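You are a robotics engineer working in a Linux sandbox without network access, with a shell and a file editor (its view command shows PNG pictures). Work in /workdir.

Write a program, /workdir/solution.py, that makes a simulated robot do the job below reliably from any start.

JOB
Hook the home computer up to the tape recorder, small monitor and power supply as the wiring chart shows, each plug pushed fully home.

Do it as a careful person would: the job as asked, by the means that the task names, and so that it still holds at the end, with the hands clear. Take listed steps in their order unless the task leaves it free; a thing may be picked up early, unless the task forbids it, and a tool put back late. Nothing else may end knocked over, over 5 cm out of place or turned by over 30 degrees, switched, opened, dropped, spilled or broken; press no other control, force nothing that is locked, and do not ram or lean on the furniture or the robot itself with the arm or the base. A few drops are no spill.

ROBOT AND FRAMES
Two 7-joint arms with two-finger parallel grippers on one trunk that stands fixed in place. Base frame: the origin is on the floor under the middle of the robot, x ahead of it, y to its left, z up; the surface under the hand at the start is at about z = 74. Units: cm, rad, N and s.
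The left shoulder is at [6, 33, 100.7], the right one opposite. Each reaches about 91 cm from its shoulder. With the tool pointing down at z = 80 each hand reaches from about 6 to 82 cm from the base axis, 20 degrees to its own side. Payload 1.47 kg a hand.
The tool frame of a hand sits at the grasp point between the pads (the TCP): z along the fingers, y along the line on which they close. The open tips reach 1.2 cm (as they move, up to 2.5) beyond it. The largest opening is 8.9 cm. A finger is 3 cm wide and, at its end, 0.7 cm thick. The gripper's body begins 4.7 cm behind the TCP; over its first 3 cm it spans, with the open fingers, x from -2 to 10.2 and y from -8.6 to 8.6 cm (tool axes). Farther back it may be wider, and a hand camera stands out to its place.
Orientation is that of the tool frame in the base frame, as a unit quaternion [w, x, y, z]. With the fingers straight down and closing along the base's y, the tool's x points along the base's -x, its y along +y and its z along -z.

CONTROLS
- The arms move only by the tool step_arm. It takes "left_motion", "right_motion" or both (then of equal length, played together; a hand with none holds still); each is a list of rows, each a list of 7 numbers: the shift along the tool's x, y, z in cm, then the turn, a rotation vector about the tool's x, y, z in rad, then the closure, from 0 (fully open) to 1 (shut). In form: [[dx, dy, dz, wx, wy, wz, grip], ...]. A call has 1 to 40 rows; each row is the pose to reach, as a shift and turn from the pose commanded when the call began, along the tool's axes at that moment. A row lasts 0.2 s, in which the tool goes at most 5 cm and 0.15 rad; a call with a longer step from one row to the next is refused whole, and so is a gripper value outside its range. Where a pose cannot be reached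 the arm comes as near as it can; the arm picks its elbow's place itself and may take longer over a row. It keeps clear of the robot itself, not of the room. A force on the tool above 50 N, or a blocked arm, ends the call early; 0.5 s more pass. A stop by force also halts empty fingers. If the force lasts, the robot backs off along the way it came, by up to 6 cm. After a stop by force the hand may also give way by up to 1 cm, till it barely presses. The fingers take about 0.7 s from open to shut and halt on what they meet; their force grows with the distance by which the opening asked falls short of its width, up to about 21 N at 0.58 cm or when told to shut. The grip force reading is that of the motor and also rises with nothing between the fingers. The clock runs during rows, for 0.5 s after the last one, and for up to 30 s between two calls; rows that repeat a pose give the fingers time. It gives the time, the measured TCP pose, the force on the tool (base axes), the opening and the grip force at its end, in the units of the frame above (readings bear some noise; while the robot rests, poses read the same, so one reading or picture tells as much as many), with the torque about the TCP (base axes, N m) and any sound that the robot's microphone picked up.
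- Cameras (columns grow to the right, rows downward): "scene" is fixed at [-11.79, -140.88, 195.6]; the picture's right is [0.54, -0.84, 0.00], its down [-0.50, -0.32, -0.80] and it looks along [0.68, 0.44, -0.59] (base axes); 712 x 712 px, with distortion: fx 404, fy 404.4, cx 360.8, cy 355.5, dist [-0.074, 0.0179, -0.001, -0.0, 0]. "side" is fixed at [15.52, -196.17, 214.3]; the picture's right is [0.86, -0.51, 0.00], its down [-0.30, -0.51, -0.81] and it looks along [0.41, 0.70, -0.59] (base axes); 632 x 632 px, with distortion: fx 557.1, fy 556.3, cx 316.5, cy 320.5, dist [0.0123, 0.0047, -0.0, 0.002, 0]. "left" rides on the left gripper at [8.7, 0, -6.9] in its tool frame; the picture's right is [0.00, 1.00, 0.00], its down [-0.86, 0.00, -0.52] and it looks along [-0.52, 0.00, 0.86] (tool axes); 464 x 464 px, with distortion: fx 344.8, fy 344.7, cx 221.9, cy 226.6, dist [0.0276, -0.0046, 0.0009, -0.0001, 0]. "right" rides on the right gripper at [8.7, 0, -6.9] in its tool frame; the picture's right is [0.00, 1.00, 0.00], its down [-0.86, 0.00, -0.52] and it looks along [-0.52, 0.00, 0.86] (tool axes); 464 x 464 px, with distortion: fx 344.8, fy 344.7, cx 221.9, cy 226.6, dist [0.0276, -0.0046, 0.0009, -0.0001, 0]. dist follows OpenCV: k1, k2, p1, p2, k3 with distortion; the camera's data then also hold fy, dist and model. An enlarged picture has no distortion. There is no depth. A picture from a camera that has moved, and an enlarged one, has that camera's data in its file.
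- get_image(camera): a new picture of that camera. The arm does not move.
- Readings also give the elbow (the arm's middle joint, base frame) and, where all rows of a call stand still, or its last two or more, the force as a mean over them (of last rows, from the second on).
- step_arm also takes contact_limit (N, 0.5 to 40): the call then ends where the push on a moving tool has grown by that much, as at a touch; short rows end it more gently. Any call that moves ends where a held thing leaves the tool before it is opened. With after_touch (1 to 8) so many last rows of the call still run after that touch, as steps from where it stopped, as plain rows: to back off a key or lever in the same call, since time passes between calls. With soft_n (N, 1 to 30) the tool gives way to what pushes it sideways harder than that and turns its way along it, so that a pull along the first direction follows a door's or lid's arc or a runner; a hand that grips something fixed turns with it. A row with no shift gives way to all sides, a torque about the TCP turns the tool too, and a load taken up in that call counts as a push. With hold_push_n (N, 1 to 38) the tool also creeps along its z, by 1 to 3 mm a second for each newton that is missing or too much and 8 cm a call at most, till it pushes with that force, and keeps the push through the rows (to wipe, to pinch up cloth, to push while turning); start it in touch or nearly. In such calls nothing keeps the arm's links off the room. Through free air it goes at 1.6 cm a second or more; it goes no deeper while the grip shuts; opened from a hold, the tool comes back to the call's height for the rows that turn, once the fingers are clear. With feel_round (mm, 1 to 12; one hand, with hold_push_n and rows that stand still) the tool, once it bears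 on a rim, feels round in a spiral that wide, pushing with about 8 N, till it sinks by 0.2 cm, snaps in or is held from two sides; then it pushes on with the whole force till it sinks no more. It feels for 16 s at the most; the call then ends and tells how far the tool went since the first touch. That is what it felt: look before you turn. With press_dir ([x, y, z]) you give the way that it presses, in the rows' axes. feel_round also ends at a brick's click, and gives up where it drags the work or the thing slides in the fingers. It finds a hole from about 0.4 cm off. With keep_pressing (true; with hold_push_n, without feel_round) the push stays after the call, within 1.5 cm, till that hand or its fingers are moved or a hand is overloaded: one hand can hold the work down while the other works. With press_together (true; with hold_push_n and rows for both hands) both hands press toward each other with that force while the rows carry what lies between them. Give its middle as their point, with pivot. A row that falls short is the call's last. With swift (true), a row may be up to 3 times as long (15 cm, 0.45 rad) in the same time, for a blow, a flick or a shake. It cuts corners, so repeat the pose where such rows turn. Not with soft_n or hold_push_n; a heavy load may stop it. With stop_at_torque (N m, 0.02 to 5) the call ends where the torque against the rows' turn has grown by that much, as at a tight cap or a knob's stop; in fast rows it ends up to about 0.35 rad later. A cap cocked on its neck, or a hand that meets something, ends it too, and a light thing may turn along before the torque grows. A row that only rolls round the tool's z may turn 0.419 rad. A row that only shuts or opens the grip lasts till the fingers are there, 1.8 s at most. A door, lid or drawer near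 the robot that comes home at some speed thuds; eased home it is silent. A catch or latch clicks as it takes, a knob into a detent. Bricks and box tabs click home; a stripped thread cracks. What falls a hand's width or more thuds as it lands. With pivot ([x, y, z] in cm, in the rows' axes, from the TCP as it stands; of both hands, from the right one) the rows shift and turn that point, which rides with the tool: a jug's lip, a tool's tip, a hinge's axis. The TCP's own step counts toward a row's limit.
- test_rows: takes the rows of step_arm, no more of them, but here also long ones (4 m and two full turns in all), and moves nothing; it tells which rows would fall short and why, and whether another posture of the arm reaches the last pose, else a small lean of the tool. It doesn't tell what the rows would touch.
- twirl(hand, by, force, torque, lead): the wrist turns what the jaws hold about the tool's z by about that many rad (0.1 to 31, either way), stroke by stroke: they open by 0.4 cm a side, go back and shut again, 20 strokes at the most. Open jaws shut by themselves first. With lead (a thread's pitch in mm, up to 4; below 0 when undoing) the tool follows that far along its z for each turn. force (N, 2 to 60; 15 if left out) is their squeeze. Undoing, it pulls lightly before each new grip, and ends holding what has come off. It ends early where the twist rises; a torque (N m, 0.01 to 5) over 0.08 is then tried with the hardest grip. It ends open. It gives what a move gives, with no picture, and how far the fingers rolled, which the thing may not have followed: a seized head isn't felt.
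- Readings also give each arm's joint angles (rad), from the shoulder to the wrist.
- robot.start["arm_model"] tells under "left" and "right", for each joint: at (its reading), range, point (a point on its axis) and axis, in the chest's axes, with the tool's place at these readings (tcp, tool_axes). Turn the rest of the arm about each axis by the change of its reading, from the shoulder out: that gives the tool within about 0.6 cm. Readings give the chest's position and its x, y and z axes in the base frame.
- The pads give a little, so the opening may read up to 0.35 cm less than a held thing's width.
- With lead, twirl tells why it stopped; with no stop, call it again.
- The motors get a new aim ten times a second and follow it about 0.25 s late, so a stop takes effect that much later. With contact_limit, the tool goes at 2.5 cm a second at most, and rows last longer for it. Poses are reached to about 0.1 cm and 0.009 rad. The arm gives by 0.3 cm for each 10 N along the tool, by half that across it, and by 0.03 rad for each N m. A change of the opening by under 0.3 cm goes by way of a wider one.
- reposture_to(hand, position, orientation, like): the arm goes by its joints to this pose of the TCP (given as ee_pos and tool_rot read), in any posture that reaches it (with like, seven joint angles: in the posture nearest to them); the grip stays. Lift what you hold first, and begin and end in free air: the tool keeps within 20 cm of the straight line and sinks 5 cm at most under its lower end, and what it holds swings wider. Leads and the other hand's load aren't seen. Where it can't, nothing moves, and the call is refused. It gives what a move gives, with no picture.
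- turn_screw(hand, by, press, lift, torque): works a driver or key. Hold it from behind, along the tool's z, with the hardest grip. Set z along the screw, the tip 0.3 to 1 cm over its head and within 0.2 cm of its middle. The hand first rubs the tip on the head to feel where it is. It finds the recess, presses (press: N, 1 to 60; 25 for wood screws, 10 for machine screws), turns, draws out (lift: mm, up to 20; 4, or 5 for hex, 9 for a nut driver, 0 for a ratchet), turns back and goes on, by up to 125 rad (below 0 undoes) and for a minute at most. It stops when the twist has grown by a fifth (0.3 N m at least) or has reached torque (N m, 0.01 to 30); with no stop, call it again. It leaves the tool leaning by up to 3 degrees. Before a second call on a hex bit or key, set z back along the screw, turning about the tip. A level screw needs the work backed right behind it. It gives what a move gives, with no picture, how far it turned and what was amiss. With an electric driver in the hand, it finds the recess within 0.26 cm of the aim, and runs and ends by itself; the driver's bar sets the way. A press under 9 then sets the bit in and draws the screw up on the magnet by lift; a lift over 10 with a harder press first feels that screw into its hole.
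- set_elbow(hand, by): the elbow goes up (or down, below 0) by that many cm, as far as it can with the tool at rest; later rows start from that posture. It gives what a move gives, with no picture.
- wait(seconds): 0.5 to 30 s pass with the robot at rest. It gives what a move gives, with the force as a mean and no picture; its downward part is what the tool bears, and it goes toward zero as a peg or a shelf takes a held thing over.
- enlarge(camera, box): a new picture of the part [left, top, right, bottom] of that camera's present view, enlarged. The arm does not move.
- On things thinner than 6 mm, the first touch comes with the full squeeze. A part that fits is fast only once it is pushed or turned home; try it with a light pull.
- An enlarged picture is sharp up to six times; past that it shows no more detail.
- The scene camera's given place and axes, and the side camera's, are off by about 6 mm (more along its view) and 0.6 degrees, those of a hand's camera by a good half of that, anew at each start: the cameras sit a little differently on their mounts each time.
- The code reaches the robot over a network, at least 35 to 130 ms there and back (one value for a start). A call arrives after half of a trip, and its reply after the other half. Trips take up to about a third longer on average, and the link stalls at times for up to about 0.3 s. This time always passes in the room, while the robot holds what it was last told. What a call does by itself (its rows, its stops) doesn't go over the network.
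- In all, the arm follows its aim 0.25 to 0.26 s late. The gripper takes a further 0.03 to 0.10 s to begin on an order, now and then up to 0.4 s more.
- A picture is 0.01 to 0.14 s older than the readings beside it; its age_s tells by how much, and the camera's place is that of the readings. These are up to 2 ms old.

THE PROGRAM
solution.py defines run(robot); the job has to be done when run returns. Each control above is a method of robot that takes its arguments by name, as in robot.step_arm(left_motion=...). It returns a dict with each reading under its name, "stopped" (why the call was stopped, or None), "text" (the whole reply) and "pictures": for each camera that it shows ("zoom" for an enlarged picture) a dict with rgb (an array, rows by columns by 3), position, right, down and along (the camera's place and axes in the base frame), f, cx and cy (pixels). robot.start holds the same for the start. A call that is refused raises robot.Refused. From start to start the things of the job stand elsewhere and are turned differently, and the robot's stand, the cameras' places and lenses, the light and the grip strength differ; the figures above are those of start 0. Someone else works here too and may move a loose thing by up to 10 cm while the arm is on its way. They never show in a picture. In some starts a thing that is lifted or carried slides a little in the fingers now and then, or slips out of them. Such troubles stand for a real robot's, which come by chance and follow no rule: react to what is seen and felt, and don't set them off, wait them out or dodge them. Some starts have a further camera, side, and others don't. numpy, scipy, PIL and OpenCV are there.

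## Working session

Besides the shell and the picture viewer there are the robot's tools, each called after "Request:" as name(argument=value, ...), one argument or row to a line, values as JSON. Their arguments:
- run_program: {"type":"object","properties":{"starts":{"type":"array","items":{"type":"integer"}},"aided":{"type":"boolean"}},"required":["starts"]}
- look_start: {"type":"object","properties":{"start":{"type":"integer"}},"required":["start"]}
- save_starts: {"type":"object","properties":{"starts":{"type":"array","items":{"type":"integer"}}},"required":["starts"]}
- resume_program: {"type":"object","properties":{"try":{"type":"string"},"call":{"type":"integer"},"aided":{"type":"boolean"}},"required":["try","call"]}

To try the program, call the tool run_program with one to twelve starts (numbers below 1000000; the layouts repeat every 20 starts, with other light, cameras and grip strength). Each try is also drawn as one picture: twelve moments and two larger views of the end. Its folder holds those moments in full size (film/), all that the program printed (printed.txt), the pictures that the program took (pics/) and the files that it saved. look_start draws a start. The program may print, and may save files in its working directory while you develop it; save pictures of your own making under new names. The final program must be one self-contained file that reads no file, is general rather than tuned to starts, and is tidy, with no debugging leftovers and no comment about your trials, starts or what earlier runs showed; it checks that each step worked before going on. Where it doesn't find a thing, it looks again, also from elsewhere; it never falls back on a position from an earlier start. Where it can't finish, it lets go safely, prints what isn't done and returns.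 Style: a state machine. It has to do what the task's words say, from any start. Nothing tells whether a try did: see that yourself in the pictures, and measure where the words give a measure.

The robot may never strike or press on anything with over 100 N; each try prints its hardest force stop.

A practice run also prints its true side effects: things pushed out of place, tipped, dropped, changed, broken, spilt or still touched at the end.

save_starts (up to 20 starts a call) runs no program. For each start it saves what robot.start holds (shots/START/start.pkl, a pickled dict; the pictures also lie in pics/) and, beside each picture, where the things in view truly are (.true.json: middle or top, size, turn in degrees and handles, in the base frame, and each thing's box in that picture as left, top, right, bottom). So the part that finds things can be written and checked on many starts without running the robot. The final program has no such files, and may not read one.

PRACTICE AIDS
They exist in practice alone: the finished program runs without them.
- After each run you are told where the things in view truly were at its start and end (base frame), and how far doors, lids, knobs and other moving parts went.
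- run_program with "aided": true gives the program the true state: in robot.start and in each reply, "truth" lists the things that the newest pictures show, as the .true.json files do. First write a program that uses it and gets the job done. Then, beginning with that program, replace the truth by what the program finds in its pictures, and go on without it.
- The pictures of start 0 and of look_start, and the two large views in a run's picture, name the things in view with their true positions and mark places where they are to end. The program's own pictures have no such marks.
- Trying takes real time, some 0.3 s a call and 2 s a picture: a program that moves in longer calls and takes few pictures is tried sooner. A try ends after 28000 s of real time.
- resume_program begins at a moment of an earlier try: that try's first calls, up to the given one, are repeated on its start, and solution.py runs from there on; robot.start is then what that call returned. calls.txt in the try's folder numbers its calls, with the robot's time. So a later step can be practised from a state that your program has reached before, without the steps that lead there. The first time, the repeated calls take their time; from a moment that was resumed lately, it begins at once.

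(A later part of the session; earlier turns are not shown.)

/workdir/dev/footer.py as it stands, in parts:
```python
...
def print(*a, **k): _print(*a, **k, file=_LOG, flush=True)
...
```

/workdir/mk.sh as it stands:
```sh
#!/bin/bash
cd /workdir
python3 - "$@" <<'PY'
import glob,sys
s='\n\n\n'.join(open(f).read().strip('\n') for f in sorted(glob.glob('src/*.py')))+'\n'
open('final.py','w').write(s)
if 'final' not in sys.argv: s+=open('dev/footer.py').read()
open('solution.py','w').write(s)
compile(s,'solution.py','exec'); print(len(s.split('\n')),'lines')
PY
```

Request:
run_program(
  starts=[200,203,207,208,209,210,211,202],
  aided=true,
)

```text
start 200: the program ran to its end; ended at 415 s after 253 calls; force stops 0; side effects: none; picture: runs/016_start200/film.png
truly, at the start (base frame, cm): white lead middle [50.6, 25.8, 74.3]; white plug middle [59.2, 31.2, 74.6], turned -91.0 degrees; white plug middle [58.4, 20.8, 74.6], turned -82.0 degrees; red lead middle [49.3, 28.8, 74.3]; red plug middle [62.3, 36.9, 74.6], turned -105.0 degrees; red plug middle [55.0, 16.0, 74.6], turned -98.0 degrees; yellow lead middle [45.0, -6.0, 74.3]; yellow plug middle [58.0, 6.9, 74.6], turned -102.0 degrees; yellow plug middle [51.3, -23.3, 74.6], turned -102.0 degrees; black lead middle [57.4, -8.0, 74.4]; black plug middle [61.4, 0.5, 74.6], turned -90.0 degrees; tape recorder middle [79.3, 34.5, 77.3], turned -90.0 degrees
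truly, at the end (base frame, cm): white lead middle [59.7, 25.8, 76.1]; white plug middle [67.3, 31.5, 77.0], turned -90.0 degrees; white plug middle [68.3, 20.5, 77.0], turned -90.0 degrees; red lead middle [58.6, 25.5, 75.4]; red plug middle [67.3, 37.5, 77.0], turned -90.0 degrees; red plug middle [68.3, 13.5, 77.0], turned -90.0 degrees; yellow lead middle [56.1, -6.7, 75.2]; yellow plug middle [68.1, 6.5, 77.0], turned -90.0 degrees; yellow plug middle [65.2, -22.0, 76.9], turned -100.0 degrees; black lead middle [60.0, -7.5, 75.0]; black plug middle [68.1, -0.5, 77.0], turned -90.0 degrees; tape recorder middle [79.3, 34.5, 77.3], turned -90.0 degrees; power supply middle [80.5, -11.5, 78.5], turned -90.0 degrees; small monitor middle [75.7, -30.1, 84.5], turned -100.0 degrees; home computer middle [79.8, 10.0, 77.5], turned -90.0 degrees
home 7 attempts 9 calls 253

start 203: the program ran to its end; ended at 455 s after 259 calls; force stops 0; side effects: none; picture: runs/016_start203/film.png
truly, at the start (base frame, cm): white lead middle [52.1, 24.9, 74.3]; white plug middle [58.8, 32.4, 74.6], turned -78.0 degrees; white plug middle [61.3, 20.6, 74.6], turned -78.0 degrees; red lead middle [41.9, 21.4, 74.2]; red plug middle [47.9, 35.3, 74.6], turned -74.0 degrees; red plug middle [54.3, 12.6, 74.6], turned -74.0 degrees; yellow lead middle [46.5, -9.5, 74.3]; yellow plug middle [53.5, 7.4, 74.6], turned -80.0 degrees; yellow plug middle [58.9, -23.1, 74.6], turned -80.0 degrees; black lead middle [57.4, -8.0, 74.4]; black plug middle [61.4, 0.5, 74.6], turned -90.0 degrees
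truly, at the end (base frame, cm): white lead middle [58.9, 25.5, 76.1]; white plug middle [65.8, 31.4, 77.0], turned -89.0 degrees; white plug middle [68.2, 20.5, 77.0], turned -92.0 degrees; red lead middle [57.5, 25.3, 75.4]; red plug middle [65.7, 37.4, 77.0], turned -89.0 degrees; red plug middle [67.9, 13.5, 77.0], turned -92.0 degrees; yellow lead middle [57.1, -7.6, 75.4]; yellow plug middle [67.5, 6.5, 76.9], turned -92.0 degrees; yellow plug middle [67.1, -22.3, 77.0], turned -90.0 degrees; black lead middle [59.6, -7.6, 74.9]; black plug middle [67.2, -0.5, 76.9], turned -93.0 degrees; tape recorder middle [77.7, 34.6, 77.3], turned -89.0 degrees; power supply middle [80.5, -11.5, 78.5], turned -90.0 degrees; home computer middle [79.2, 9.6, 77.5], turned -92.0 degrees; small monitor middle [78.8, -28.5, 84.5], turned -90.0 degrees
home 7 attempts 8 calls 259

start 207: the program ran to its end; ended at 424 s after 251 calls; force stops 0; side effects: none; picture: runs/016_start207/film.png
truly, at the start (base frame, cm): white lead middle [33.1, 17.5, 74.4]; white plug middle [40.5, 24.3, 74.6], turned -85.0 degrees; white plug middle [41.8, 12.3, 74.6], turned -84.0 degrees; red lead middle [31.5, 28.5, 74.3]; red plug middle [41.8, 39.6, 74.6], turned -94.0 degrees; red plug middle [40.2, 16.1, 74.6], turned -93.0 degrees; yellow lead middle [23.7, -7.9, 74.3]; yellow plug middle [32.0, 8.4, 74.6], turned -84.0 degrees; yellow plug middle [35.0, -22.4, 74.6], turned -84.0 degrees; black lead middle [34.8, -8.3, 74.4]; black plug middle [38.7, 0.1, 74.6], turned -90.0 degrees; power supply middle [57.9, -11.8, 78.5], turned -90.0 degrees; small monitor middle [57.7, -29.7, 84.5], turned -96.0 degrees; home computer middle [59.7, 9.7, 77.5], turned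 -90.0 degrees; tape recorder middle [59.3, 34.5, 77.3], turned -90.0 degrees
truly, at the end (base frame, cm): white lead middle [39.7, 25.6, 76.1]; white plug middle [47.4, 31.5, 77.0], turned -90.0 degrees; white plug middle [48.3, 20.1, 77.0], turned -90.0 degrees; red lead middle [38.7, 25.3, 75.4]; red plug middle [47.4, 37.5, 77.0], turned -91.0 degrees; red plug middle [48.3, 13.1, 77.0], turned -90.0 degrees; yellow lead middle [37.0, -7.4, 75.4]; yellow plug middle [48.1, 6.1, 77.0], turned -90.0 degrees; yellow plug middle [46.7, -22.3, 77.0], turned -94.0 degrees; black lead middle [38.5, -7.5, 74.9]; black plug middle [48.1, -0.9, 77.0], turned -90.0 degrees; power supply middle [57.9, -11.8, 78.5], turned -90.0 degrees; tape recorder middle [59.3, 34.5, 77.3], turned -90.0 degrees; small monitor middle [57.7, -29.7, 84.5], turned -96.0 degrees; home computer middle [59.7, 9.6, 77.5], turned -90.0 degrees
home 7 attempts 8 calls 251

start 208: the program ran to its end; ended at 432 s after 262 calls; force stops 0; side effects: none; picture: runs/016_start208/film.png
truly, at the start (base frame, cm): white lead middle [32.5, 25.6, 74.3]; white plug middle [38.3, 33.9, 74.6], turned -71.0 degrees; white plug middle [42.1, 22.6, 74.6], turned -71.0 degrees; red lead middle [29.7, 25.1, 74.3]; red plug middle [37.1, 38.2, 74.6], turned -80.0 degrees; red plug middle [41.1, 15.1, 74.6], turned -80.0 degrees; yellow lead middle [24.4, -1.2, 74.3]; yellow plug middle [38.2, 10.9, 74.6], turned -106.0 degrees; yellow plug middle [29.5, -18.8, 74.6], turned -106.0 degrees; black lead middle [35.0, -7.2, 74.4]; black plug middle [39.4, 1.1, 74.6], turned -93.0 degrees; power supply middle [57.9, -12.0, 78.5], turned -93.0 degrees; home computer middle [59.5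, 10.0, 77.5], turned -90.0 degrees; small monitor middle [58.5, -28.8, 84.5], turned -89.0 degrees; tape recorder middle [59.3, 34.5, 77.3], turned -90.0 degrees
truly, at the end (base frame, cm): white lead middle [39.7, 25.9, 76.0]; white plug middle [47.3, 31.5, 77.0], turned -90.0 degrees; white plug middle [48.3, 20.7, 77.0], turned -91.0 degrees; red lead middle [38.5, 25.6, 75.4]; red plug middle [47.3, 37.5, 77.0], turned -90.0 degrees; red plug middle [48.2, 13.7, 77.0], turned -91.0 degrees; yellow lead middle [37.2, -7.8, 75.5]; yellow plug middle [47.9, 6.7, 77.0], turned -91.0 degrees; yellow plug middle [46.6, -22.8, 77.0], turned -89.0 degrees; black lead middle [38.4, -7.0, 74.9]; black plug middle [47.8, -0.3, 77.0], turned -91.0 degrees; power supply middle [57.9, -12.0, 78.5], turned -93.0 degrees; tape recorder middle [59.3, 34.5, 77.3], turned -90.0 degrees; home computer middle [59.6, 10.0, 77.5], turned -91.0 degrees; small monitor middle [58.5, -28.8, 84.5], turned -89.0 degrees
home 7 attempts 7 calls 262

start 209: the program ran to its end; ended at 434 s after 253 calls; force stops 0; side effects: none; picture: runs/016_start209/film.png
truly, at the start (base frame, cm): white lead middle [50.6, 26.8, 74.3]; white plug middle [58.6, 32.9, 74.6], turned -89.0 degrees; white plug middle [58.8, 20.9, 74.6], turned -89.0 degrees; red lead middle [44.8, 22.1, 74.3]; red plug middle [49.5, 36.5, 74.6], turned -69.0 degrees; red plug middle [58.0, 14.5, 74.6], turned -69.0 degrees; yellow lead middle [46.9, -10.7, 74.3]; yellow plug middle [55.8, 5.3, 74.6], turned -87.0 degrees; yellow plug middle [57.7, -25.6, 74.6], turned -87.0 degrees; black lead middle [54.7, -8.5, 74.4]; black plug middle [58.5, 0.0, 74.6], turned -89.0 degrees
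truly, at the end (base frame, cm): white lead middle [59.6, 25.4, 76.0]; white plug middle [67.3, 30.8, 77.0], turned -89.0 degrees; white plug middle [68.3, 20.5, 77.0], turned -90.0 degrees; red lead middle [58.4, 25.1, 75.4]; red plug middle [67.2, 36.8, 77.0], turned -90.0 degrees; red plug middle [68.3, 13.5, 77.0], turned -90.0 degrees; yellow lead middle [56.3, -6.7, 75.1]; yellow plug middle [68.1, 6.5, 77.0], turned -90.0 degrees; yellow plug middle [65.4, -22.0, 76.9], turned -98.0 degrees; black lead middle [58.5, -7.1, 75.0]; black plug middle [68.1, -0.5, 77.0], turned -90.0 degrees; power supply middle [77.9, -11.5, 78.5], turned -89.0 degrees; tape recorder middle [79.2, 33.9, 77.3], turned -89.0 degrees; small monitor middle [76.0, -30.0, 84.5], turned -99.0 degrees; home computer middle [79.8, 10.0, 77.5], turned -90.0 degrees
home 7 attempts 9 calls 253

start 210: the program ran to its end; ended at 443 s after 262 calls; force stops 0; side effects: none; picture: runs/016_start210/film.png
truly, at the start (base frame, cm): white lead middle [50.5, 31.9, 74.4]; white plug middle [60.1, 35.0, 74.6], turned -106.0 degrees; white plug middle [56.7, 24.4, 74.6], turned -104.0 degrees; red lead middle [51.4, 28.0, 74.4]; red plug middle [57.4, 41.4, 74.6], turned -81.0 degrees; red plug middle [63.7, 18.8, 74.6], turned -78.0 degrees; yellow lead middle [42.5, -6.6, 74.2]; yellow plug middle [49.7, 10.2, 74.6], turned -81.0 degrees; yellow plug middle [54.7, -20.4, 74.6], turned -81.0 degrees; black lead middle [56.6, -8.3, 74.4]; black plug middle [60.5, 0.3, 74.6], turned -89.0 degrees
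truly, at the end (base frame, cm): white lead middle [59.7, 26.0, 76.0]; white plug middle [67.4, 31.5, 77.0], turned -90.0 degrees; white plug middle [68.3, 20.5, 77.0], turned -90.0 degrees; red lead middle [59.2, 25.1, 75.7]; red plug middle [67.4, 37.5, 77.0], turned -90.0 degrees; red plug middle [68.3, 13.5, 77.0], turned -90.0 degrees; yellow lead middle [56.6, -7.1, 75.2]; yellow plug middle [68.1, 6.5, 77.0], turned -90.0 degrees; yellow plug middle [66.1, -21.7, 77.0], turned -92.0 degrees; black lead middle [59.6, -7.5, 75.0]; black plug middle [68.1, -0.5, 77.0], turned -90.0 degrees; power supply middle [79.8, -11.4, 78.5], turned -89.0 degrees; tape recorder middle [79.3, 34.5, 77.3], turned -90.0 degrees; small monitor middle [77.4, -28.6, 84.5], turned -94.0 degrees; home computer middle [79.8, 10.0, 77.5], turned -90.0 degrees
home 7 attempts 10 calls 262

start 211: the program ran to its end; ended at 441 s after 263 calls; force stops 0; side effects: none; picture: runs/016_start211/film.png
truly, at the start (base frame, cm): white lead middle [50.3, 28.6, 74.3]; white plug middle [57.0, 36.1, 74.6], turned -78.0 degrees; white plug middle [59.5, 24.4, 74.6], turned -78.0 degrees; red lead middle [45.3, 26.9, 74.3]; red plug middle [50.2, 41.1, 74.6], turned -70.0 degrees; red plug middle [58.3, 19.1, 74.6], turned -70.0 degrees; yellow lead middle [44.4, -4.8, 74.3]; yellow plug middle [54.7, 10.3, 74.6], turned -92.0 degrees; yellow plug middle [53.9, -20.6, 74.6], turned -92.0 degrees; black lead middle [57.4, -8.0, 74.4]; black plug middle [61.4, 0.5, 74.6], turned -90.0 degrees; small monitor middle [74.7, -28.4, 84.5], turned -92.0 degrees; power supply middle [80.5, -11.5, 78.5], turned -90.0 degrees; home computer middle [79.8, 10.0, 77.5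], turned -90.0 degrees
truly, at the end (base frame, cm): white lead middle [59.7, 25.8, 76.1]; white plug middle [67.3, 31.5, 77.0], turned -90.0 degrees; white plug middle [68.3, 20.5, 77.0], turned -90.0 degrees; red lead middle [58.6, 25.4, 75.4]; red plug middle [67.3, 37.5, 77.0], turned -90.0 degrees; red plug middle [68.3, 13.5, 77.0], turned -90.0 degrees; yellow lead middle [55.3, -6.8, 75.2]; yellow plug middle [68.1, 6.5, 77.0], turned -90.0 degrees; yellow plug middle [63.2, -21.8, 77.0], turned -92.0 degrees; black lead middle [60.0, -7.4, 75.0]; black plug middle [68.1, -0.5, 77.0], turned -90.0 degrees; small monitor middle [74.7, -28.4, 84.5], turned -92.0 degrees; tape recorder middle [79.3, 34.5, 77.3], turned -90.0 degrees; power supply middle [80.5, -11.5, 78.5], turned -90.0 degrees; home computer middle [79.8, 10.0, 77.5], turned -90.0 degrees
home 7 attempts 9 calls 263

start 202: the program ran to its end; ended at 447 s after 266 calls; force stops 0; side effects: none; picture: runs/016_start202/film.png
truly, at the start (base frame, cm): white lead middle [30.2, 29.8, 74.4]; white plug middle [39.5, 33.4, 74.6], turned -105.0 degrees; white plug middle [36.8, 22.4, 74.6], turned -103.0 degrees; red lead middle [30.3, 29.7, 74.4]; red plug middle [40.0, 41.0, 74.6], turned -92.0 degrees; red plug middle [39.5, 18.7, 74.6], turned -82.0 degrees; yellow lead middle [25.1, -7.1, 74.3]; yellow plug middle [37.9, 6.0, 74.6], turned -102.0 degrees; yellow plug middle [31.6, -24.3, 74.6], turned -102.0 degrees; black lead middle [37.4, -8.0, 74.4]; black plug middle [41.4, 0.5, 74.6], turned -90.0 degrees; small monitor middle [55.3, -28.2, 84.5], turned -88.0 degrees; power supply middle [60.5, -11.5, 78.5], turned -90.0 degrees; tape recorder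 middle [59.3, 34.5, 77.3], turned -90.0 degrees; home computer middle [59.8, 10.0, 77.5], turned -90.0 degrees
truly, at the end (base frame, cm): white lead middle [39.7, 25.9, 76.0]; white plug middle [47.4, 31.5, 77.0], turned -90.0 degrees; white plug middle [48.3, 20.5, 77.0], turned -90.0 degrees; red lead middle [40.6, 25.7, 76.2]; red plug middle [47.3, 37.5, 77.0], turned -90.0 degrees; red plug middle [48.3, 13.5, 77.0], turned -90.0 degrees; yellow lead middle [35.6, -7.4, 75.2]; yellow plug middle [48.1, 6.5, 77.0], turned -90.0 degrees; yellow plug middle [43.4, -22.4, 76.9], turned -90.0 degrees; black lead middle [40.0, -7.5, 75.0]; black plug middle [48.1, -0.5, 77.0], turned -90.0 degrees; tape recorder middle [59.3, 34.5, 77.3], turned -90.0 degrees; power supply middle [60.5, -11.5, 78.5], turned -90.0 degrees; small monitor middle [55.3, -28.2, 84.5], turned -88.0 degrees; home computer middle [59.8, 10.0, 77.5], turned -90.0 degrees
home 7 attempts 10 calls 266
```

```bash
cd /workdir && python3 dev/seq.py '016*' | sed 's/ All plugs are home. END//'; grep -h 'TRUE gap' runs/016*/log.txt | sed 's/.*array(\[ *\([-0-9.]*\).*home \(.*\)/\1 \2/' | sort | uniq -c | tr '\n' ';'; ./mk.sh final; cp final.py final_v016.py; cmp final.py solution.py; grep -n -i 'open(\|pickle\|truth\|trial\b\|start [0-9]\|debug\|TODO' solution.py | head; grep -n '#' solution.py | grep -v '# ---' | cut -c1-120
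```

```text
016_start200 ST.+
  whi/com/EAR@49:a.agciPrvOK.++++
  bla/com/POW@202:a(ref).agciPrvOK.F.Z calls 253 rt 719
016_start202 ST.++
  red/com/MIC@78:a.agciPrvOK.
  whi/com/EAR@110:a.agc(drop)L.agciPrvOK.+++F.Z calls 266 rt 816
016_start203 ST.+
  whi/com/EAR@49:S.agciPrvOK.+
  red/com/MIC@117:a.agciPrvOK.+++F.Z calls 259 rt 779
016_start207 ST.++++
  whi/com/EAR@139:a.agciPrvOK.++F.Z calls 251 rt 716
016_start208 ST.+++++++F.Z calls 262 rt 741
016_start209 ST.+++
  red/com/MIC@109:a.agciPrvOK.+
  yel/mon/VID@176:a.agciPrvOK.+F.Z calls 253 rt 789
016_start210 ST.+++
  whi/com/EAR@111:a.agL.agciPrvOK.++
  bla/com/POW@215:a(ref).agciPrvOK.F.Z calls 262 rt 868
016_start211 ST.++++
  whi/com/EAR@143:a.agciPrvOK.+
  bla/com/POW@206:a(ref).agciPrvOK.F.Z calls 263 rt 771
      2 -0. True;      1 -0.01 True;      1 -0.02 True;      2 -0.04 True;     31 -0.05 True;      2 0. True;      2 0.01 True;      1 0.02 True;      1 0.03 True;      5 0.05 True;      1 0.11 True;      2 0.15 True;      2 0.18 True;      1 0.19 True;      1 0.2 True;      1 0.21 True;1599 lines
17:# The wiring chart.
24:# The devices: width, depth and height, and how far left of the front's middle each socket lies.
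32:# The plugs: length and radius of each pin; place and radius of the rims of the body and the boot.
40:# The robot.
990:# Rounds of looking along the row: how far back from it, the hand's tilt in degrees, how far aside.
```

View /workdir/runs/016_start202/film.png

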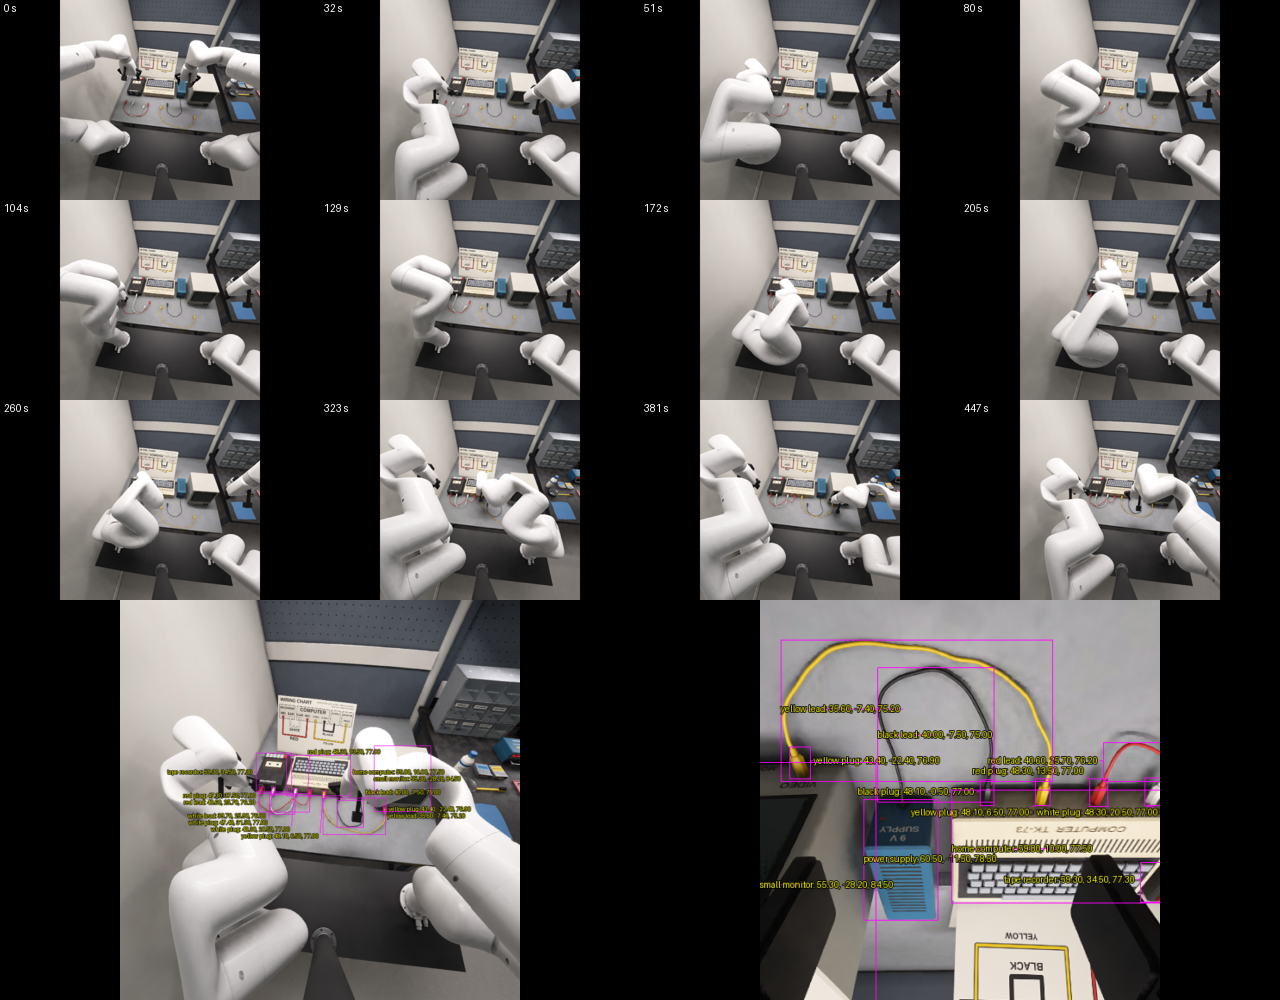

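Request:
run_program(
  starts=[300,301,302,303,304,305,306],
)

```text
start 300: the program ran to its end; ended at 419 s after 243 calls; force stops 0; side effects: none; picture: runs/017_start300/film.png
truly, at the start (base frame, cm): white lead middle [50.6, 25.8, 74.3]; white plug middle [59.2, 31.2, 74.6], turned -91.0 degrees; white plug middle [58.4, 20.8, 74.6], turned -82.0 degrees; red lead middle [49.3, 28.8, 74.3]; red plug middle [62.3, 36.9, 74.6], turned -105.0 degrees; red plug middle [55.0, 16.0, 74.6], turned -98.0 degrees; yellow lead middle [45.0, -6.0, 74.3]; yellow plug middle [58.0, 6.9, 74.6], turned -102.0 degrees; yellow plug middle [51.3, -23.3, 74.6], turned -102.0 degrees; black lead middle [57.4, -8.0, 74.4]; black plug middle [61.4, 0.5, 74.6], turned -90.0 degrees
truly, at the end (base frame, cm): white lead middle [59.7, 25.8, 76.1]; white plug middle [67.3, 31.5, 77.0], turned -90.0 degrees; white plug middle [68.3, 20.5, 77.0], turned -90.0 degrees; red lead middle [58.6, 25.5, 75.4]; red plug middle [67.3, 37.5, 77.0], turned -91.0 degrees; red plug middle [68.3, 13.5, 77.0], turned -90.0 degrees; yellow lead middle [56.2, -6.8, 75.2]; yellow plug middle [68.1, 6.5, 77.0], turned -90.0 degrees; yellow plug middle [65.2, -22.0, 76.9], turned -100.0 degrees; black lead middle [60.0, -7.5, 75.0]; black plug middle [68.1, -0.5, 77.0], turned -91.0 degrees; tape recorder middle [79.3, 34.5, 77.3], turned -90.0 degrees; power supply middle [80.5, -11.5, 78.5], turned -90.0 degrees; small monitor middle [75.7, -30.1, 84.5], turned -100.0 degrees; home computer middle [79.8, 10.0, 77.5], turned -90.0 degrees
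The white plug is in the recorder's EAR socket.
The white plug is in the computer's EAR socket.
The red plug is in the recorder's MIC socket.
The red plug is in the computer's MIC socket.
The yellow plug is in the computer's VIDEO socket.
The yellow plug is in the monitor's VIDEO socket.
The black plug is in the computer's POWER socket.
All plugs are home.

start 301: the program ran to its end; ended at 429 s after 260 calls; force stops 0; side effects: none; picture: runs/017_start301/film.png
truly, at the start (base frame, cm): white lead middle [38.6, 30.4, 74.3]; white plug middle [47.9, 34.2, 74.6], turned -104.0 degrees; white plug middle [45.0, 22.6, 74.6], turned -104.0 degrees; red lead middle [32.6, 21.9, 74.2]; red plug middle [37.8, 36.1, 74.6], turned -71.0 degrees; red plug middle [45.4, 13.8, 74.6], turned -71.0 degrees; yellow lead middle [33.5, -6.4, 74.3]; yellow plug middle [45.6, 7.4, 74.6], turned -99.0 degrees; yellow plug middle [40.9, -23.3, 74.6], turned -99.0 degrees; black lead middle [45.7, -9.1, 74.4]; black plug middle [49.3, -0.4, 74.6], turned -87.0 degrees; power supply middle [68.9, -11.6, 78.5], turned -87.0 degrees; small monitor middle [67.1, -28.6, 84.5], turned -93.0 degrees; home computer middle [68.3, 10.4, 77.5], turned -89.0 degrees
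truly, at the end (base frame, cm): white lead middle [48.9, 26.4, 76.0]; white plug middle [57.2, 32.5, 77.0], turned -88.0 degrees; white plug middle [56.7, 20.4, 77.0], turned -88.0 degrees; red lead middle [48.1, 25.9, 75.4]; red plug middle [57.1, 38.5, 77.0], turned -88.0 degrees; red plug middle [56.9, 13.4, 77.0], turned -88.0 degrees; yellow lead middle [45.9, -7.3, 75.2]; yellow plug middle [57.0, 6.4, 77.0], turned -88.0 degrees; yellow plug middle [55.7, -21.9, 77.0], turned -92.0 degrees; black lead middle [48.7, -7.8, 74.9]; black plug middle [57.1, -0.5, 76.9], turned -89.0 degrees; power supply middle [68.9, -11.6, 78.5], turned -87.0 degrees; tape recorder middle [69.1, 35.8, 77.3], turned -88.0 degrees; small monitor middle [67.1, -28.6, 84.5], turned -93.0 degrees; home computer middle [68.5, 10.3, 77.5], turned -88.0 degrees
The white plug is in the recorder's EAR socket.
The white plug is in the computer's EAR socket.
The red plug is in the recorder's MIC socket.
The red plug is in the computer's MIC socket.
The yellow plug is in the computer's VIDEO socket.
The yellow plug is in the monitor's VIDEO socket.
The black plug is in the computer's POWER socket.
All plugs are home.

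start 302: the program ran to its end; ended at 406 s after 245 calls; force stops 0; side effects: none; picture: runs/017_start302/film.png
truly, at the start (base frame, cm): white lead middle [30.2, 29.8, 74.4]; white plug middle [39.4, 33.4, 74.6], turned -105.0 degrees; white plug middle [36.8, 22.4, 74.6], turned -103.0 degrees; red lead middle [30.3, 29.7, 74.4]; red plug middle [40.0, 41.0, 74.6], turned -92.0 degrees; red plug middle [39.5, 18.7, 74.6], turned -82.0 degrees; yellow lead middle [25.1, -7.1, 74.3]; yellow plug middle [37.9, 6.0, 74.6], turned -102.0 degrees; yellow plug middle [31.6, -24.3, 74.6], turned -102.0 degrees; black lead middle [37.4, -8.0, 74.4]; black plug middle [41.4, 0.5, 74.6], turned -90.0 degrees; small monitor middle [55.3, -28.2, 84.5], turned -88.0 degrees; power supply middle [60.5, -11.5, 78.5], turned -90.0 degrees; tape recorder middle [59.3, 34.5, 77.3], turned -90.0 degrees; home computer middle [59.8, 10.0, 77.5], turned -90.0 degrees
truly, at the end (base frame, cm): white lead middle [39.7, 25.8, 76.0]; white plug middle [47.3, 31.5, 77.0], turned -90.0 degrees; white plug middle [48.3, 20.5, 77.0], turned -90.0 degrees; red lead middle [40.8, 25.6, 76.3]; red plug middle [47.3, 37.5, 77.0], turned -90.0 degrees; red plug middle [48.3, 13.5, 77.0], turned -90.0 degrees; yellow lead middle [35.7, -7.4, 75.2]; yellow plug middle [48.1, 6.5, 77.0], turned -90.0 degrees; yellow plug middle [43.4, -22.4, 77.0], turned -89.0 degrees; black lead middle [40.0, -7.5, 75.0]; black plug middle [48.1, -0.5, 77.0], turned -90.0 degrees; tape recorder middle [59.3, 34.5, 77.3], turned -90.0 degrees; power supply middle [60.5, -11.5, 78.5], turned -90.0 degrees; small monitor middle [55.3, -28.2, 84.5], turned -88.0 degrees; home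 computer middle [59.8, 10.0, 77.5], turned -90.0 degrees
The white plug is in the recorder's EAR socket.
The red plug is in the recorder's MIC socket.
The red plug is in the computer's MIC socket.
The white plug is in the computer's EAR socket.
The yellow plug is in the computer's VIDEO socket.
The yellow plug is in the monitor's VIDEO socket.
The black plug is in the computer's POWER socket.
All plugs are home.

start 303: the program ran to its end; ended at 443 s after 263 calls; force stops 0; side effects: none; picture: runs/017_start303/film.png
truly, at the start (base frame, cm): white lead middle [52.1, 24.9, 74.3]; white plug middle [58.8, 32.4, 74.6], turned -78.0 degrees; white plug middle [61.3, 20.6, 74.6], turned -78.0 degrees; red lead middle [41.9, 21.4, 74.2]; red plug middle [47.9, 35.3, 74.6], turned -74.0 degrees; red plug middle [54.3, 12.6, 74.6], turned -74.0 degrees; yellow lead middle [46.5, -9.5, 74.3]; yellow plug middle [53.5, 7.4, 74.6], turned -80.0 degrees; yellow plug middle [58.9, -23.1, 74.6], turned -80.0 degrees; black lead middle [57.4, -8.0, 74.4]; black plug middle [61.4, 0.5, 74.6], turned -90.0 degrees; small monitor middle [78.8, -28.5, 84.5], turned -90.0 degrees; power supply middle [80.5, -11.5, 78.5], turned -90.0 degrees
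truly, at the end (base frame, cm): white lead middle [59.6, 25.9, 76.0]; white plug middle [67.2, 31.6, 77.0], turned -89.0 degrees; white plug middle [68.2, 20.5, 77.0], turned -92.0 degrees; red lead middle [58.3, 25.5, 75.4]; red plug middle [67.1, 37.6, 77.0], turned -88.0 degrees; red plug middle [67.9, 13.5, 77.0], turned -92.0 degrees; yellow lead middle [57.1, -7.5, 75.3]; yellow plug middle [67.5, 6.5, 77.0], turned -93.0 degrees; yellow plug middle [67.1, -22.3, 76.9], turned -89.0 degrees; black lead middle [59.6, -7.6, 74.9]; black plug middle [67.2, -0.5, 76.9], turned -92.0 degrees; tape recorder middle [79.1, 34.9, 77.3], turned -88.0 degrees; power supply middle [80.5, -11.5, 78.5], turned -90.0 degrees; home computer middle [79.3, 9.6, 77.5], turned -92.0 degrees; small monitor middle [78.8, -28.5, 84.5], turned -90.0 degrees
The white plug is in the recorder's EAR socket.
The white plug is in the computer's EAR socket.
The red plug is in the recorder's MIC socket.
The red plug is in the computer's MIC socket.
The yellow plug is in the computer's VIDEO socket.
The yellow plug is in the monitor's VIDEO socket.
The black plug is in the computer's POWER socket.
All plugs are home.

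start 304: the program ran to its end; ended at 1772 s after 1108 calls; force stops 0; side effects: none; picture: runs/017_start304/film.png
truly, at the start (base frame, cm): white lead middle [38.1, 18.8, 74.3]; white plug middle [46.4, 24.5, 74.6], turned -92.0 degrees; white plug middle [46.0, 12.5, 74.6], turned -92.0 degrees; red lead middle [45.4, 33.3, 74.3]; red plug middle [55.9, 44.1, 74.6], turned -95.0 degrees; red plug middle [53.8, 20.7, 74.6], turned -95.0 degrees; yellow lead middle [39.9, -0.9, 74.3]; yellow plug middle [54.1, 12.6, 74.6], turned -108.0 degrees; yellow plug middle [44.8, -16.9, 74.6], turned -108.0 degrees; black lead middle [47.4, -8.0, 74.4]; black plug middle [51.4, 0.5, 74.6], turned -90.0 degrees; tape recorder middle [69.3, 34.5, 77.3], turned -90.0 degrees; home computer middle [69.0, 10.2, 77.5], turned -92.0 degrees; power supply middle [70.5, -11.5, 78.5], turned -90.0 degrees; small monitor middle [68.6, -28.2, 84.5], turned -91.0 degrees
truly, at the end (base frame, cm): white lead middle [29.8, 36.3, 69.0]; red lead middle [42.8, 32.8, 74.3]; yellow lead middle [39.4, -7.1, 75.3]; yellow plug middle [30.9, 10.7, 76.8], turned -74.0 degrees; yellow plug middle [56.8, -21.7, 77.0], turned -93.0 degrees; black lead middle [47.8, -9.1, 74.4]; black plug middle [51.7, 0.5, 74.6], turned -78.0 degrees; tape recorder middle [49.7, 42.2, 78.2], turned -91.0 degrees; home computer middle [41.3, 17.0, 78.3], turned -76.0 degrees; blue wiping cloth middle [47.3, -62.2, 85.1]; small monitor middle [68.6, -28.2, 84.5], turned -91.0 degrees; steel dish middle [63.5, -57.5, 86.6], turned -90.0 degrees
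The white plug is in the recorder's EAR socket.
The yellow plug is in the computer's VIDEO socket.
The yellow plug is in the monitor's VIDEO socket.
The white plug is in the computer's EAR socket.
The white plug is in the computer's EAR socket.
The yellow plug is in the computer's VIDEO socket.
The white plug is in the recorder's EAR socket.
Not done: the red plug into the recorder's MIC socket.
Not done: the red plug into the computer's MIC socket.
Not done: the black plug into the computer's POWER socket.

start 305: the program ran to its end; ended at 448 s after 252 calls; force stops 0; side effects: none; picture: runs/017_start305/film.png
truly, at the start (base frame, cm): white lead middle [49.3, 30.8, 74.3]; white plug middle [58.4, 35.0, 74.6], turned -102.0 degrees; white plug middle [56.0, 23.3, 74.6], turned -102.0 degrees; red lead middle [44.8, 31.8, 74.3]; red plug middle [57.7, 39.6, 74.6], turned -109.0 degrees; red plug middle [49.9, 17.4, 74.6], turned -109.0 degrees; yellow lead middle [43.9, -8.6, 74.3]; yellow plug middle [49.3, 8.9, 74.6], turned -75.0 degrees; yellow plug middle [57.4, -21.0, 74.6], turned -75.0 degrees; black lead middle [54.2, -6.8, 74.4]; black plug middle [58.5, 1.5, 74.6], turned -93.0 degrees; power supply middle [77.1, -11.4, 78.5], turned -93.0 degrees; small monitor middle [78.8, -28.5, 84.5], turned -90.0 degrees
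truly, at the end (base frame, cm): white lead middle [59.4, 25.4, 76.0]; white plug middle [66.7, 30.9, 77.0], turned -90.0 degrees; white plug middle [68.3, 20.5, 77.0], turned -90.0 degrees; red lead middle [58.2, 25.1, 75.4]; red plug middle [66.8, 36.9, 77.0], turned -91.0 degrees; red plug middle [68.3, 13.5, 77.0], turned -90.0 degrees; yellow lead middle [57.3, -7.7, 75.3]; yellow plug middle [68.1, 6.5, 77.0], turned -89.0 degrees; yellow plug middle [67.1, -22.3, 77.0], turned -90.0 degrees; black lead middle [58.1, -6.5, 74.8]; black plug middle [68.1, -0.5, 76.9], turned -89.0 degrees; power supply middle [77.1, -11.4, 78.5], turned -93.0 degrees; tape recorder middle [78.7, 33.8, 77.3], turned -90.0 degrees; small monitor middle [78.8, -28.5, 84.5], turned -90.0 degrees; home computer middle [79.8, 10.0, 77.5], turned -90.0 degrees
The white plug is in the recorder's EAR socket.
The white plug is in the computer's EAR socket.
The red plug is in the recorder's MIC socket.
The red plug is in the computer's MIC socket.
The yellow plug is in the computer's VIDEO socket.
The yellow plug is in the monitor's VIDEO socket.
The black plug is in the computer's POWER socket.
All plugs are home.

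start 306: the program ran to its end; ended at 441 s after 259 calls; force stops 0; side effects: none; picture: runs/017_start306/film.png
truly, at the start (base frame, cm): white lead middle [49.1, 28.5, 74.3]; white plug middle [57.1, 35.2, 74.6], turned -90.0 degrees; white plug middle [57.2, 23.2, 74.6], turned -90.0 degrees; red lead middle [40.7, 22.6, 74.1]; red plug middle [49.6, 34.8, 74.6], turned -87.0 degrees; red plug middle [50.8, 11.3, 74.6], turned -87.0 degrees; yellow lead middle [48.2, -6.8, 74.3]; yellow plug middle [59.5, 7.6, 74.6], turned -95.0 degrees; yellow plug middle [56.5, -23.2, 74.6], turned -95.0 degrees; black lead middle [57.4, -8.0, 74.4]; black plug middle [61.4, 0.5, 74.6], turned -90.0 degrees
truly, at the end (base frame, cm): white lead middle [58.8, 25.3, 76.1]; white plug middle [67.4, 31.5, 77.0], turned -90.0 degrees; white plug middle [66.5, 20.4, 77.0], turned -87.0 degrees; red lead middle [57.9, 25.5, 75.4]; red plug middle [67.3, 37.5, 77.0], turned -90.0 degrees; red plug middle [66.9, 13.4, 77.0], turned -88.0 degrees; yellow lead middle [56.6, -8.1, 75.2]; yellow plug middle [67.0, 6.4, 77.0], turned -87.0 degrees; yellow plug middle [67.1, -22.3, 77.0], turned -90.0 degrees; black lead middle [59.6, -7.8, 74.9]; black plug middle [67.2, -0.6, 76.9], turned -88.0 degrees; tape recorder middle [79.3, 34.5, 77.3], turned -90.0 degrees; power supply middle [80.5, -11.5, 78.5], turned -90.0 degrees; home computer middle [78.5, 10.4, 77.5], turned -87.0 degrees
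The white plug is in the recorder's EAR socket.
The white plug is in the computer's EAR socket.
The red plug is in the recorder's MIC socket.
The red plug is in the computer's MIC socket.
The yellow plug is in the computer's VIDEO socket.
The yellow plug is in the monitor's VIDEO socket.
The black plug is in the computer's POWER socket.
All plugs are home.
```

View /workdir/runs/017_start304/film.png

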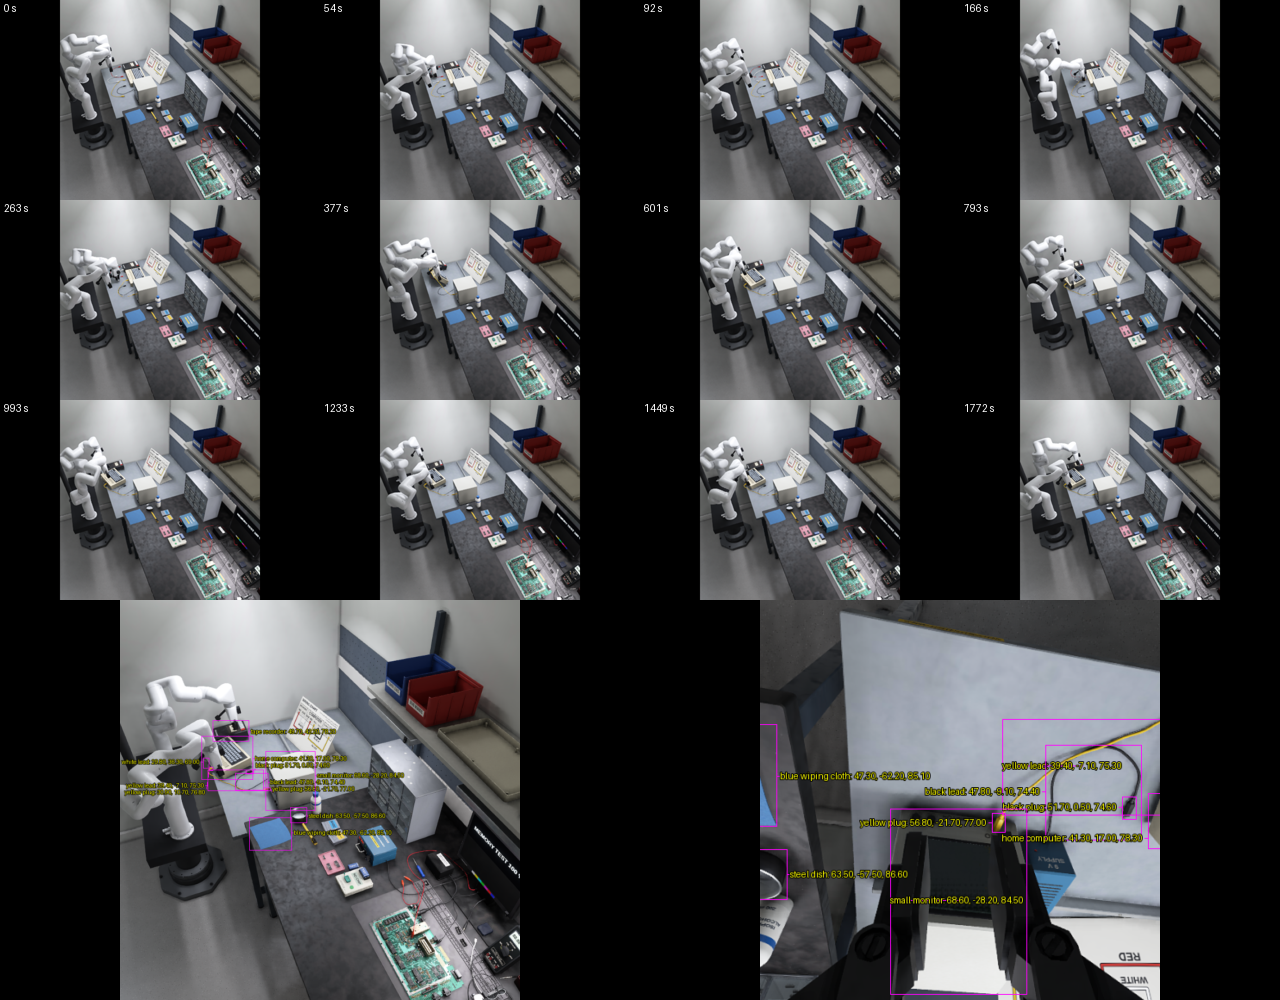

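```bash
cd /workdir; ls runs/017_start304 runs/017_start304/film; ls runs/017_start304/pics | grep png | wc -l; ls runs/017_start304/pics | grep png | head -48 | tr '\n' ' '; head -110 runs/017_start304/calls.txt | awk '{printf "%s:%s ", $1, substr($4,1,3)}'; cat runs/017_start304/pics/$(ls runs/017_start304/pics | grep json | sed -n 20p) | tr -d ' \n' | cut -c1-400
```

```text
runs/017_start304:
calls.txt
film
film.png
pics
printed.txt
solution.py

runs/017_start304/film:
00_0s.png
01_54s.png
02_92s.png
03_166s.png
04_263s.png
05_377s.png
06_601s.png
07_793s.png
08_993s.png
09_1233s.png
10_1449s.png
11_1772s.png
742
000_left.png 000_right.png 000_scene.png 000_side.png 002_left.png 003_zoom.png 004_zoom.png 007_right.png 008_zoom.png 009_zoom.png 012_right.png 013_zoom.png 014_zoom.png 028_left.png 031_zoom.png 036_zoom.png 039_left.png 041_zoom.png 062_left.png 063_zoom.png 068_left.png 069_zoom.png 070_zoom.png 074_right.png 075_zoom.png 076_zoom.png 079_right.png 080_zoom.png 081_zoom.png 083_left.png 084_zoom.png 086_zoom.png 088_right.png 089_zoom.png 090_zoom.png 093_right.png 094_zoom.png 095_zoom.png 097_left.png 098_zoom.png 099_zoom.png 1001_right.png 1002_zoom.png 1003_zoom.png 1005_right.png 1006_zoom.png 1007_zoom.png 1009_left.png 1:rep 2:get 3:enl 4:enl 5:rep 6:get 7:enl 8:enl 9:rep 10:get 11:enl 12:enl 13:ste 14:rep 15:ste 16:ste 17:ste 18:rep 19:ste 20:rep 21:ste 22:get 23:ste 24:enl 25:ste 26:ste 27:ste 28:enl 29:ste 30:get 31:ste 32:enl 33:ste 34:ste 35:ste 36:ste 37:ste 38:ste 39:ste 40:ste 41:ste 42:ste 43:ste 44:ste 45:ste 46:ste 47:ste 48:ste 49:get 50:enl 51:ste 52:rep 53:ste 54:get 55:enl 56:enl 57:rep 58:ste 59:get 60:enl 61:enl 62:rep 63:get 64:enl 65:enl 66:rep 67:get 68:enl 69:enl 70:rep 71:get 72:enl 73:enl 74:rep 75:get 76:enl 77:enl 78:rep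 79:get 80:enl 81:enl 82:rep 83:ste 84:rep 85:rep 86:rep 87:rep 88:rep 89:ste 90:rep 91:ste 92:get 93:ste 94:enl 95:ste 96:ste 97:enl 98:ste 99:get 100:ste 101:enl 102:ste 103:ste 104:ste 105:ste 106:ste 107:ste 108:ste 109:ste 110:ste {"position":[47.06,31.51,90.75],"right":[-0.0087,0.9999,-0.0105],"down":[0.8285,0.013,0.5598],"along":[0.5599,-0.0039,-0.8286],"f":1251.2,"cx":231.4,"cy":172.6,"age_s":0.023}
```

```bash
cd /workdir && awk '$2>255 && $2<400 {printf "%s:%d:%s ", $1, $2, substr($4,1,3)}' runs/017_start304/calls.txt; cat > dev/pics.py <<'E'
import sys,glob,os,cv2,numpy as np
run,a,b=sys.argv[1],int(sys.argv[2]),int(sys.argv[3]); zoom=len(sys.argv)>4
F=sorted([f for f in glob.glob(f'runs/{run}/pics/*.png') if a<=int(os.path.basename(f).split('_')[0])<=b and (zoom or 'zoom' not in f)],key=lambda f:int(os.path.basename(f).split('_')[0]))
T=[]
for f in F[:20]:
    im=cv2.resize(cv2.imread(f),(310,310),interpolation=cv2.INTER_AREA)[::-1,::-1].copy()
    for c,w in (((0,0,0),3),((0,255,255),1)): cv2.putText(im,os.path.basename(f)[:-4],(3,14),0,.45,c,w)
    T.append(im)
while len(T)%4: T.append(np.zeros_like(T[0]))
cv2.imwrite('view/a.png',np.vstack([np.hstack(T[i:i+4]) for i in range(0,len(T),4)])); print(len(F))
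E
python3 dev/pics.py 017_start304 60 300
```

```text
152:256:rep 153:257:ste 154:257:get 155:262:ste 156:262:enl 157:265:ste 158:267:ste 159:267:enl 160:275:ste 161:275:get 162:278:ste 163:278:enl 164:281:ste 165:282:ste 166:284:ste 167:285:ste 168:286:ste 169:287:ste 170:288:ste 171:290:ste 172:291:ste 173:292:ste 174:293:ste 175:294:ste 176:296:ste 177:296:get 178:297:enl 179:300:ste 180:302:rep 181:303:ste 182:303:get 183:308:ste 184:308:enl 185:311:ste 186:312:ste 187:312:enl 188:317:ste 189:319:ste 190:323:ste 191:325:ste 192:327:ste 193:327:get 194:331:rep 195:332:rep 196:334:rep 197:337:rep 198:339:ste 199:339:get 200:340:enl 201:340:enl 202:348:rep 203:348:get 204:348:enl 205:348:enl 206:353:rep 207:356:rep 208:356:get 209:357:enl 210:357:enl 211:362:rep 212:362:get 213:363:enl 214:363:enl 215:367:rep 216:369:ste 217:369:get 218:370:enl 219:370:enl 220:376:rep 221:376:get 222:377:enl 223:377:enl 224:382:rep 225:382:get 226:382:enl 227:382:enl 228:386:rep 229:386:get 230:387:enl 231:387:enl 232:393:rep 233:393:get 234:394:enl 235:394:enl 236:399:rep 237:399:get 238:399:enl 239:399:enl 36
```

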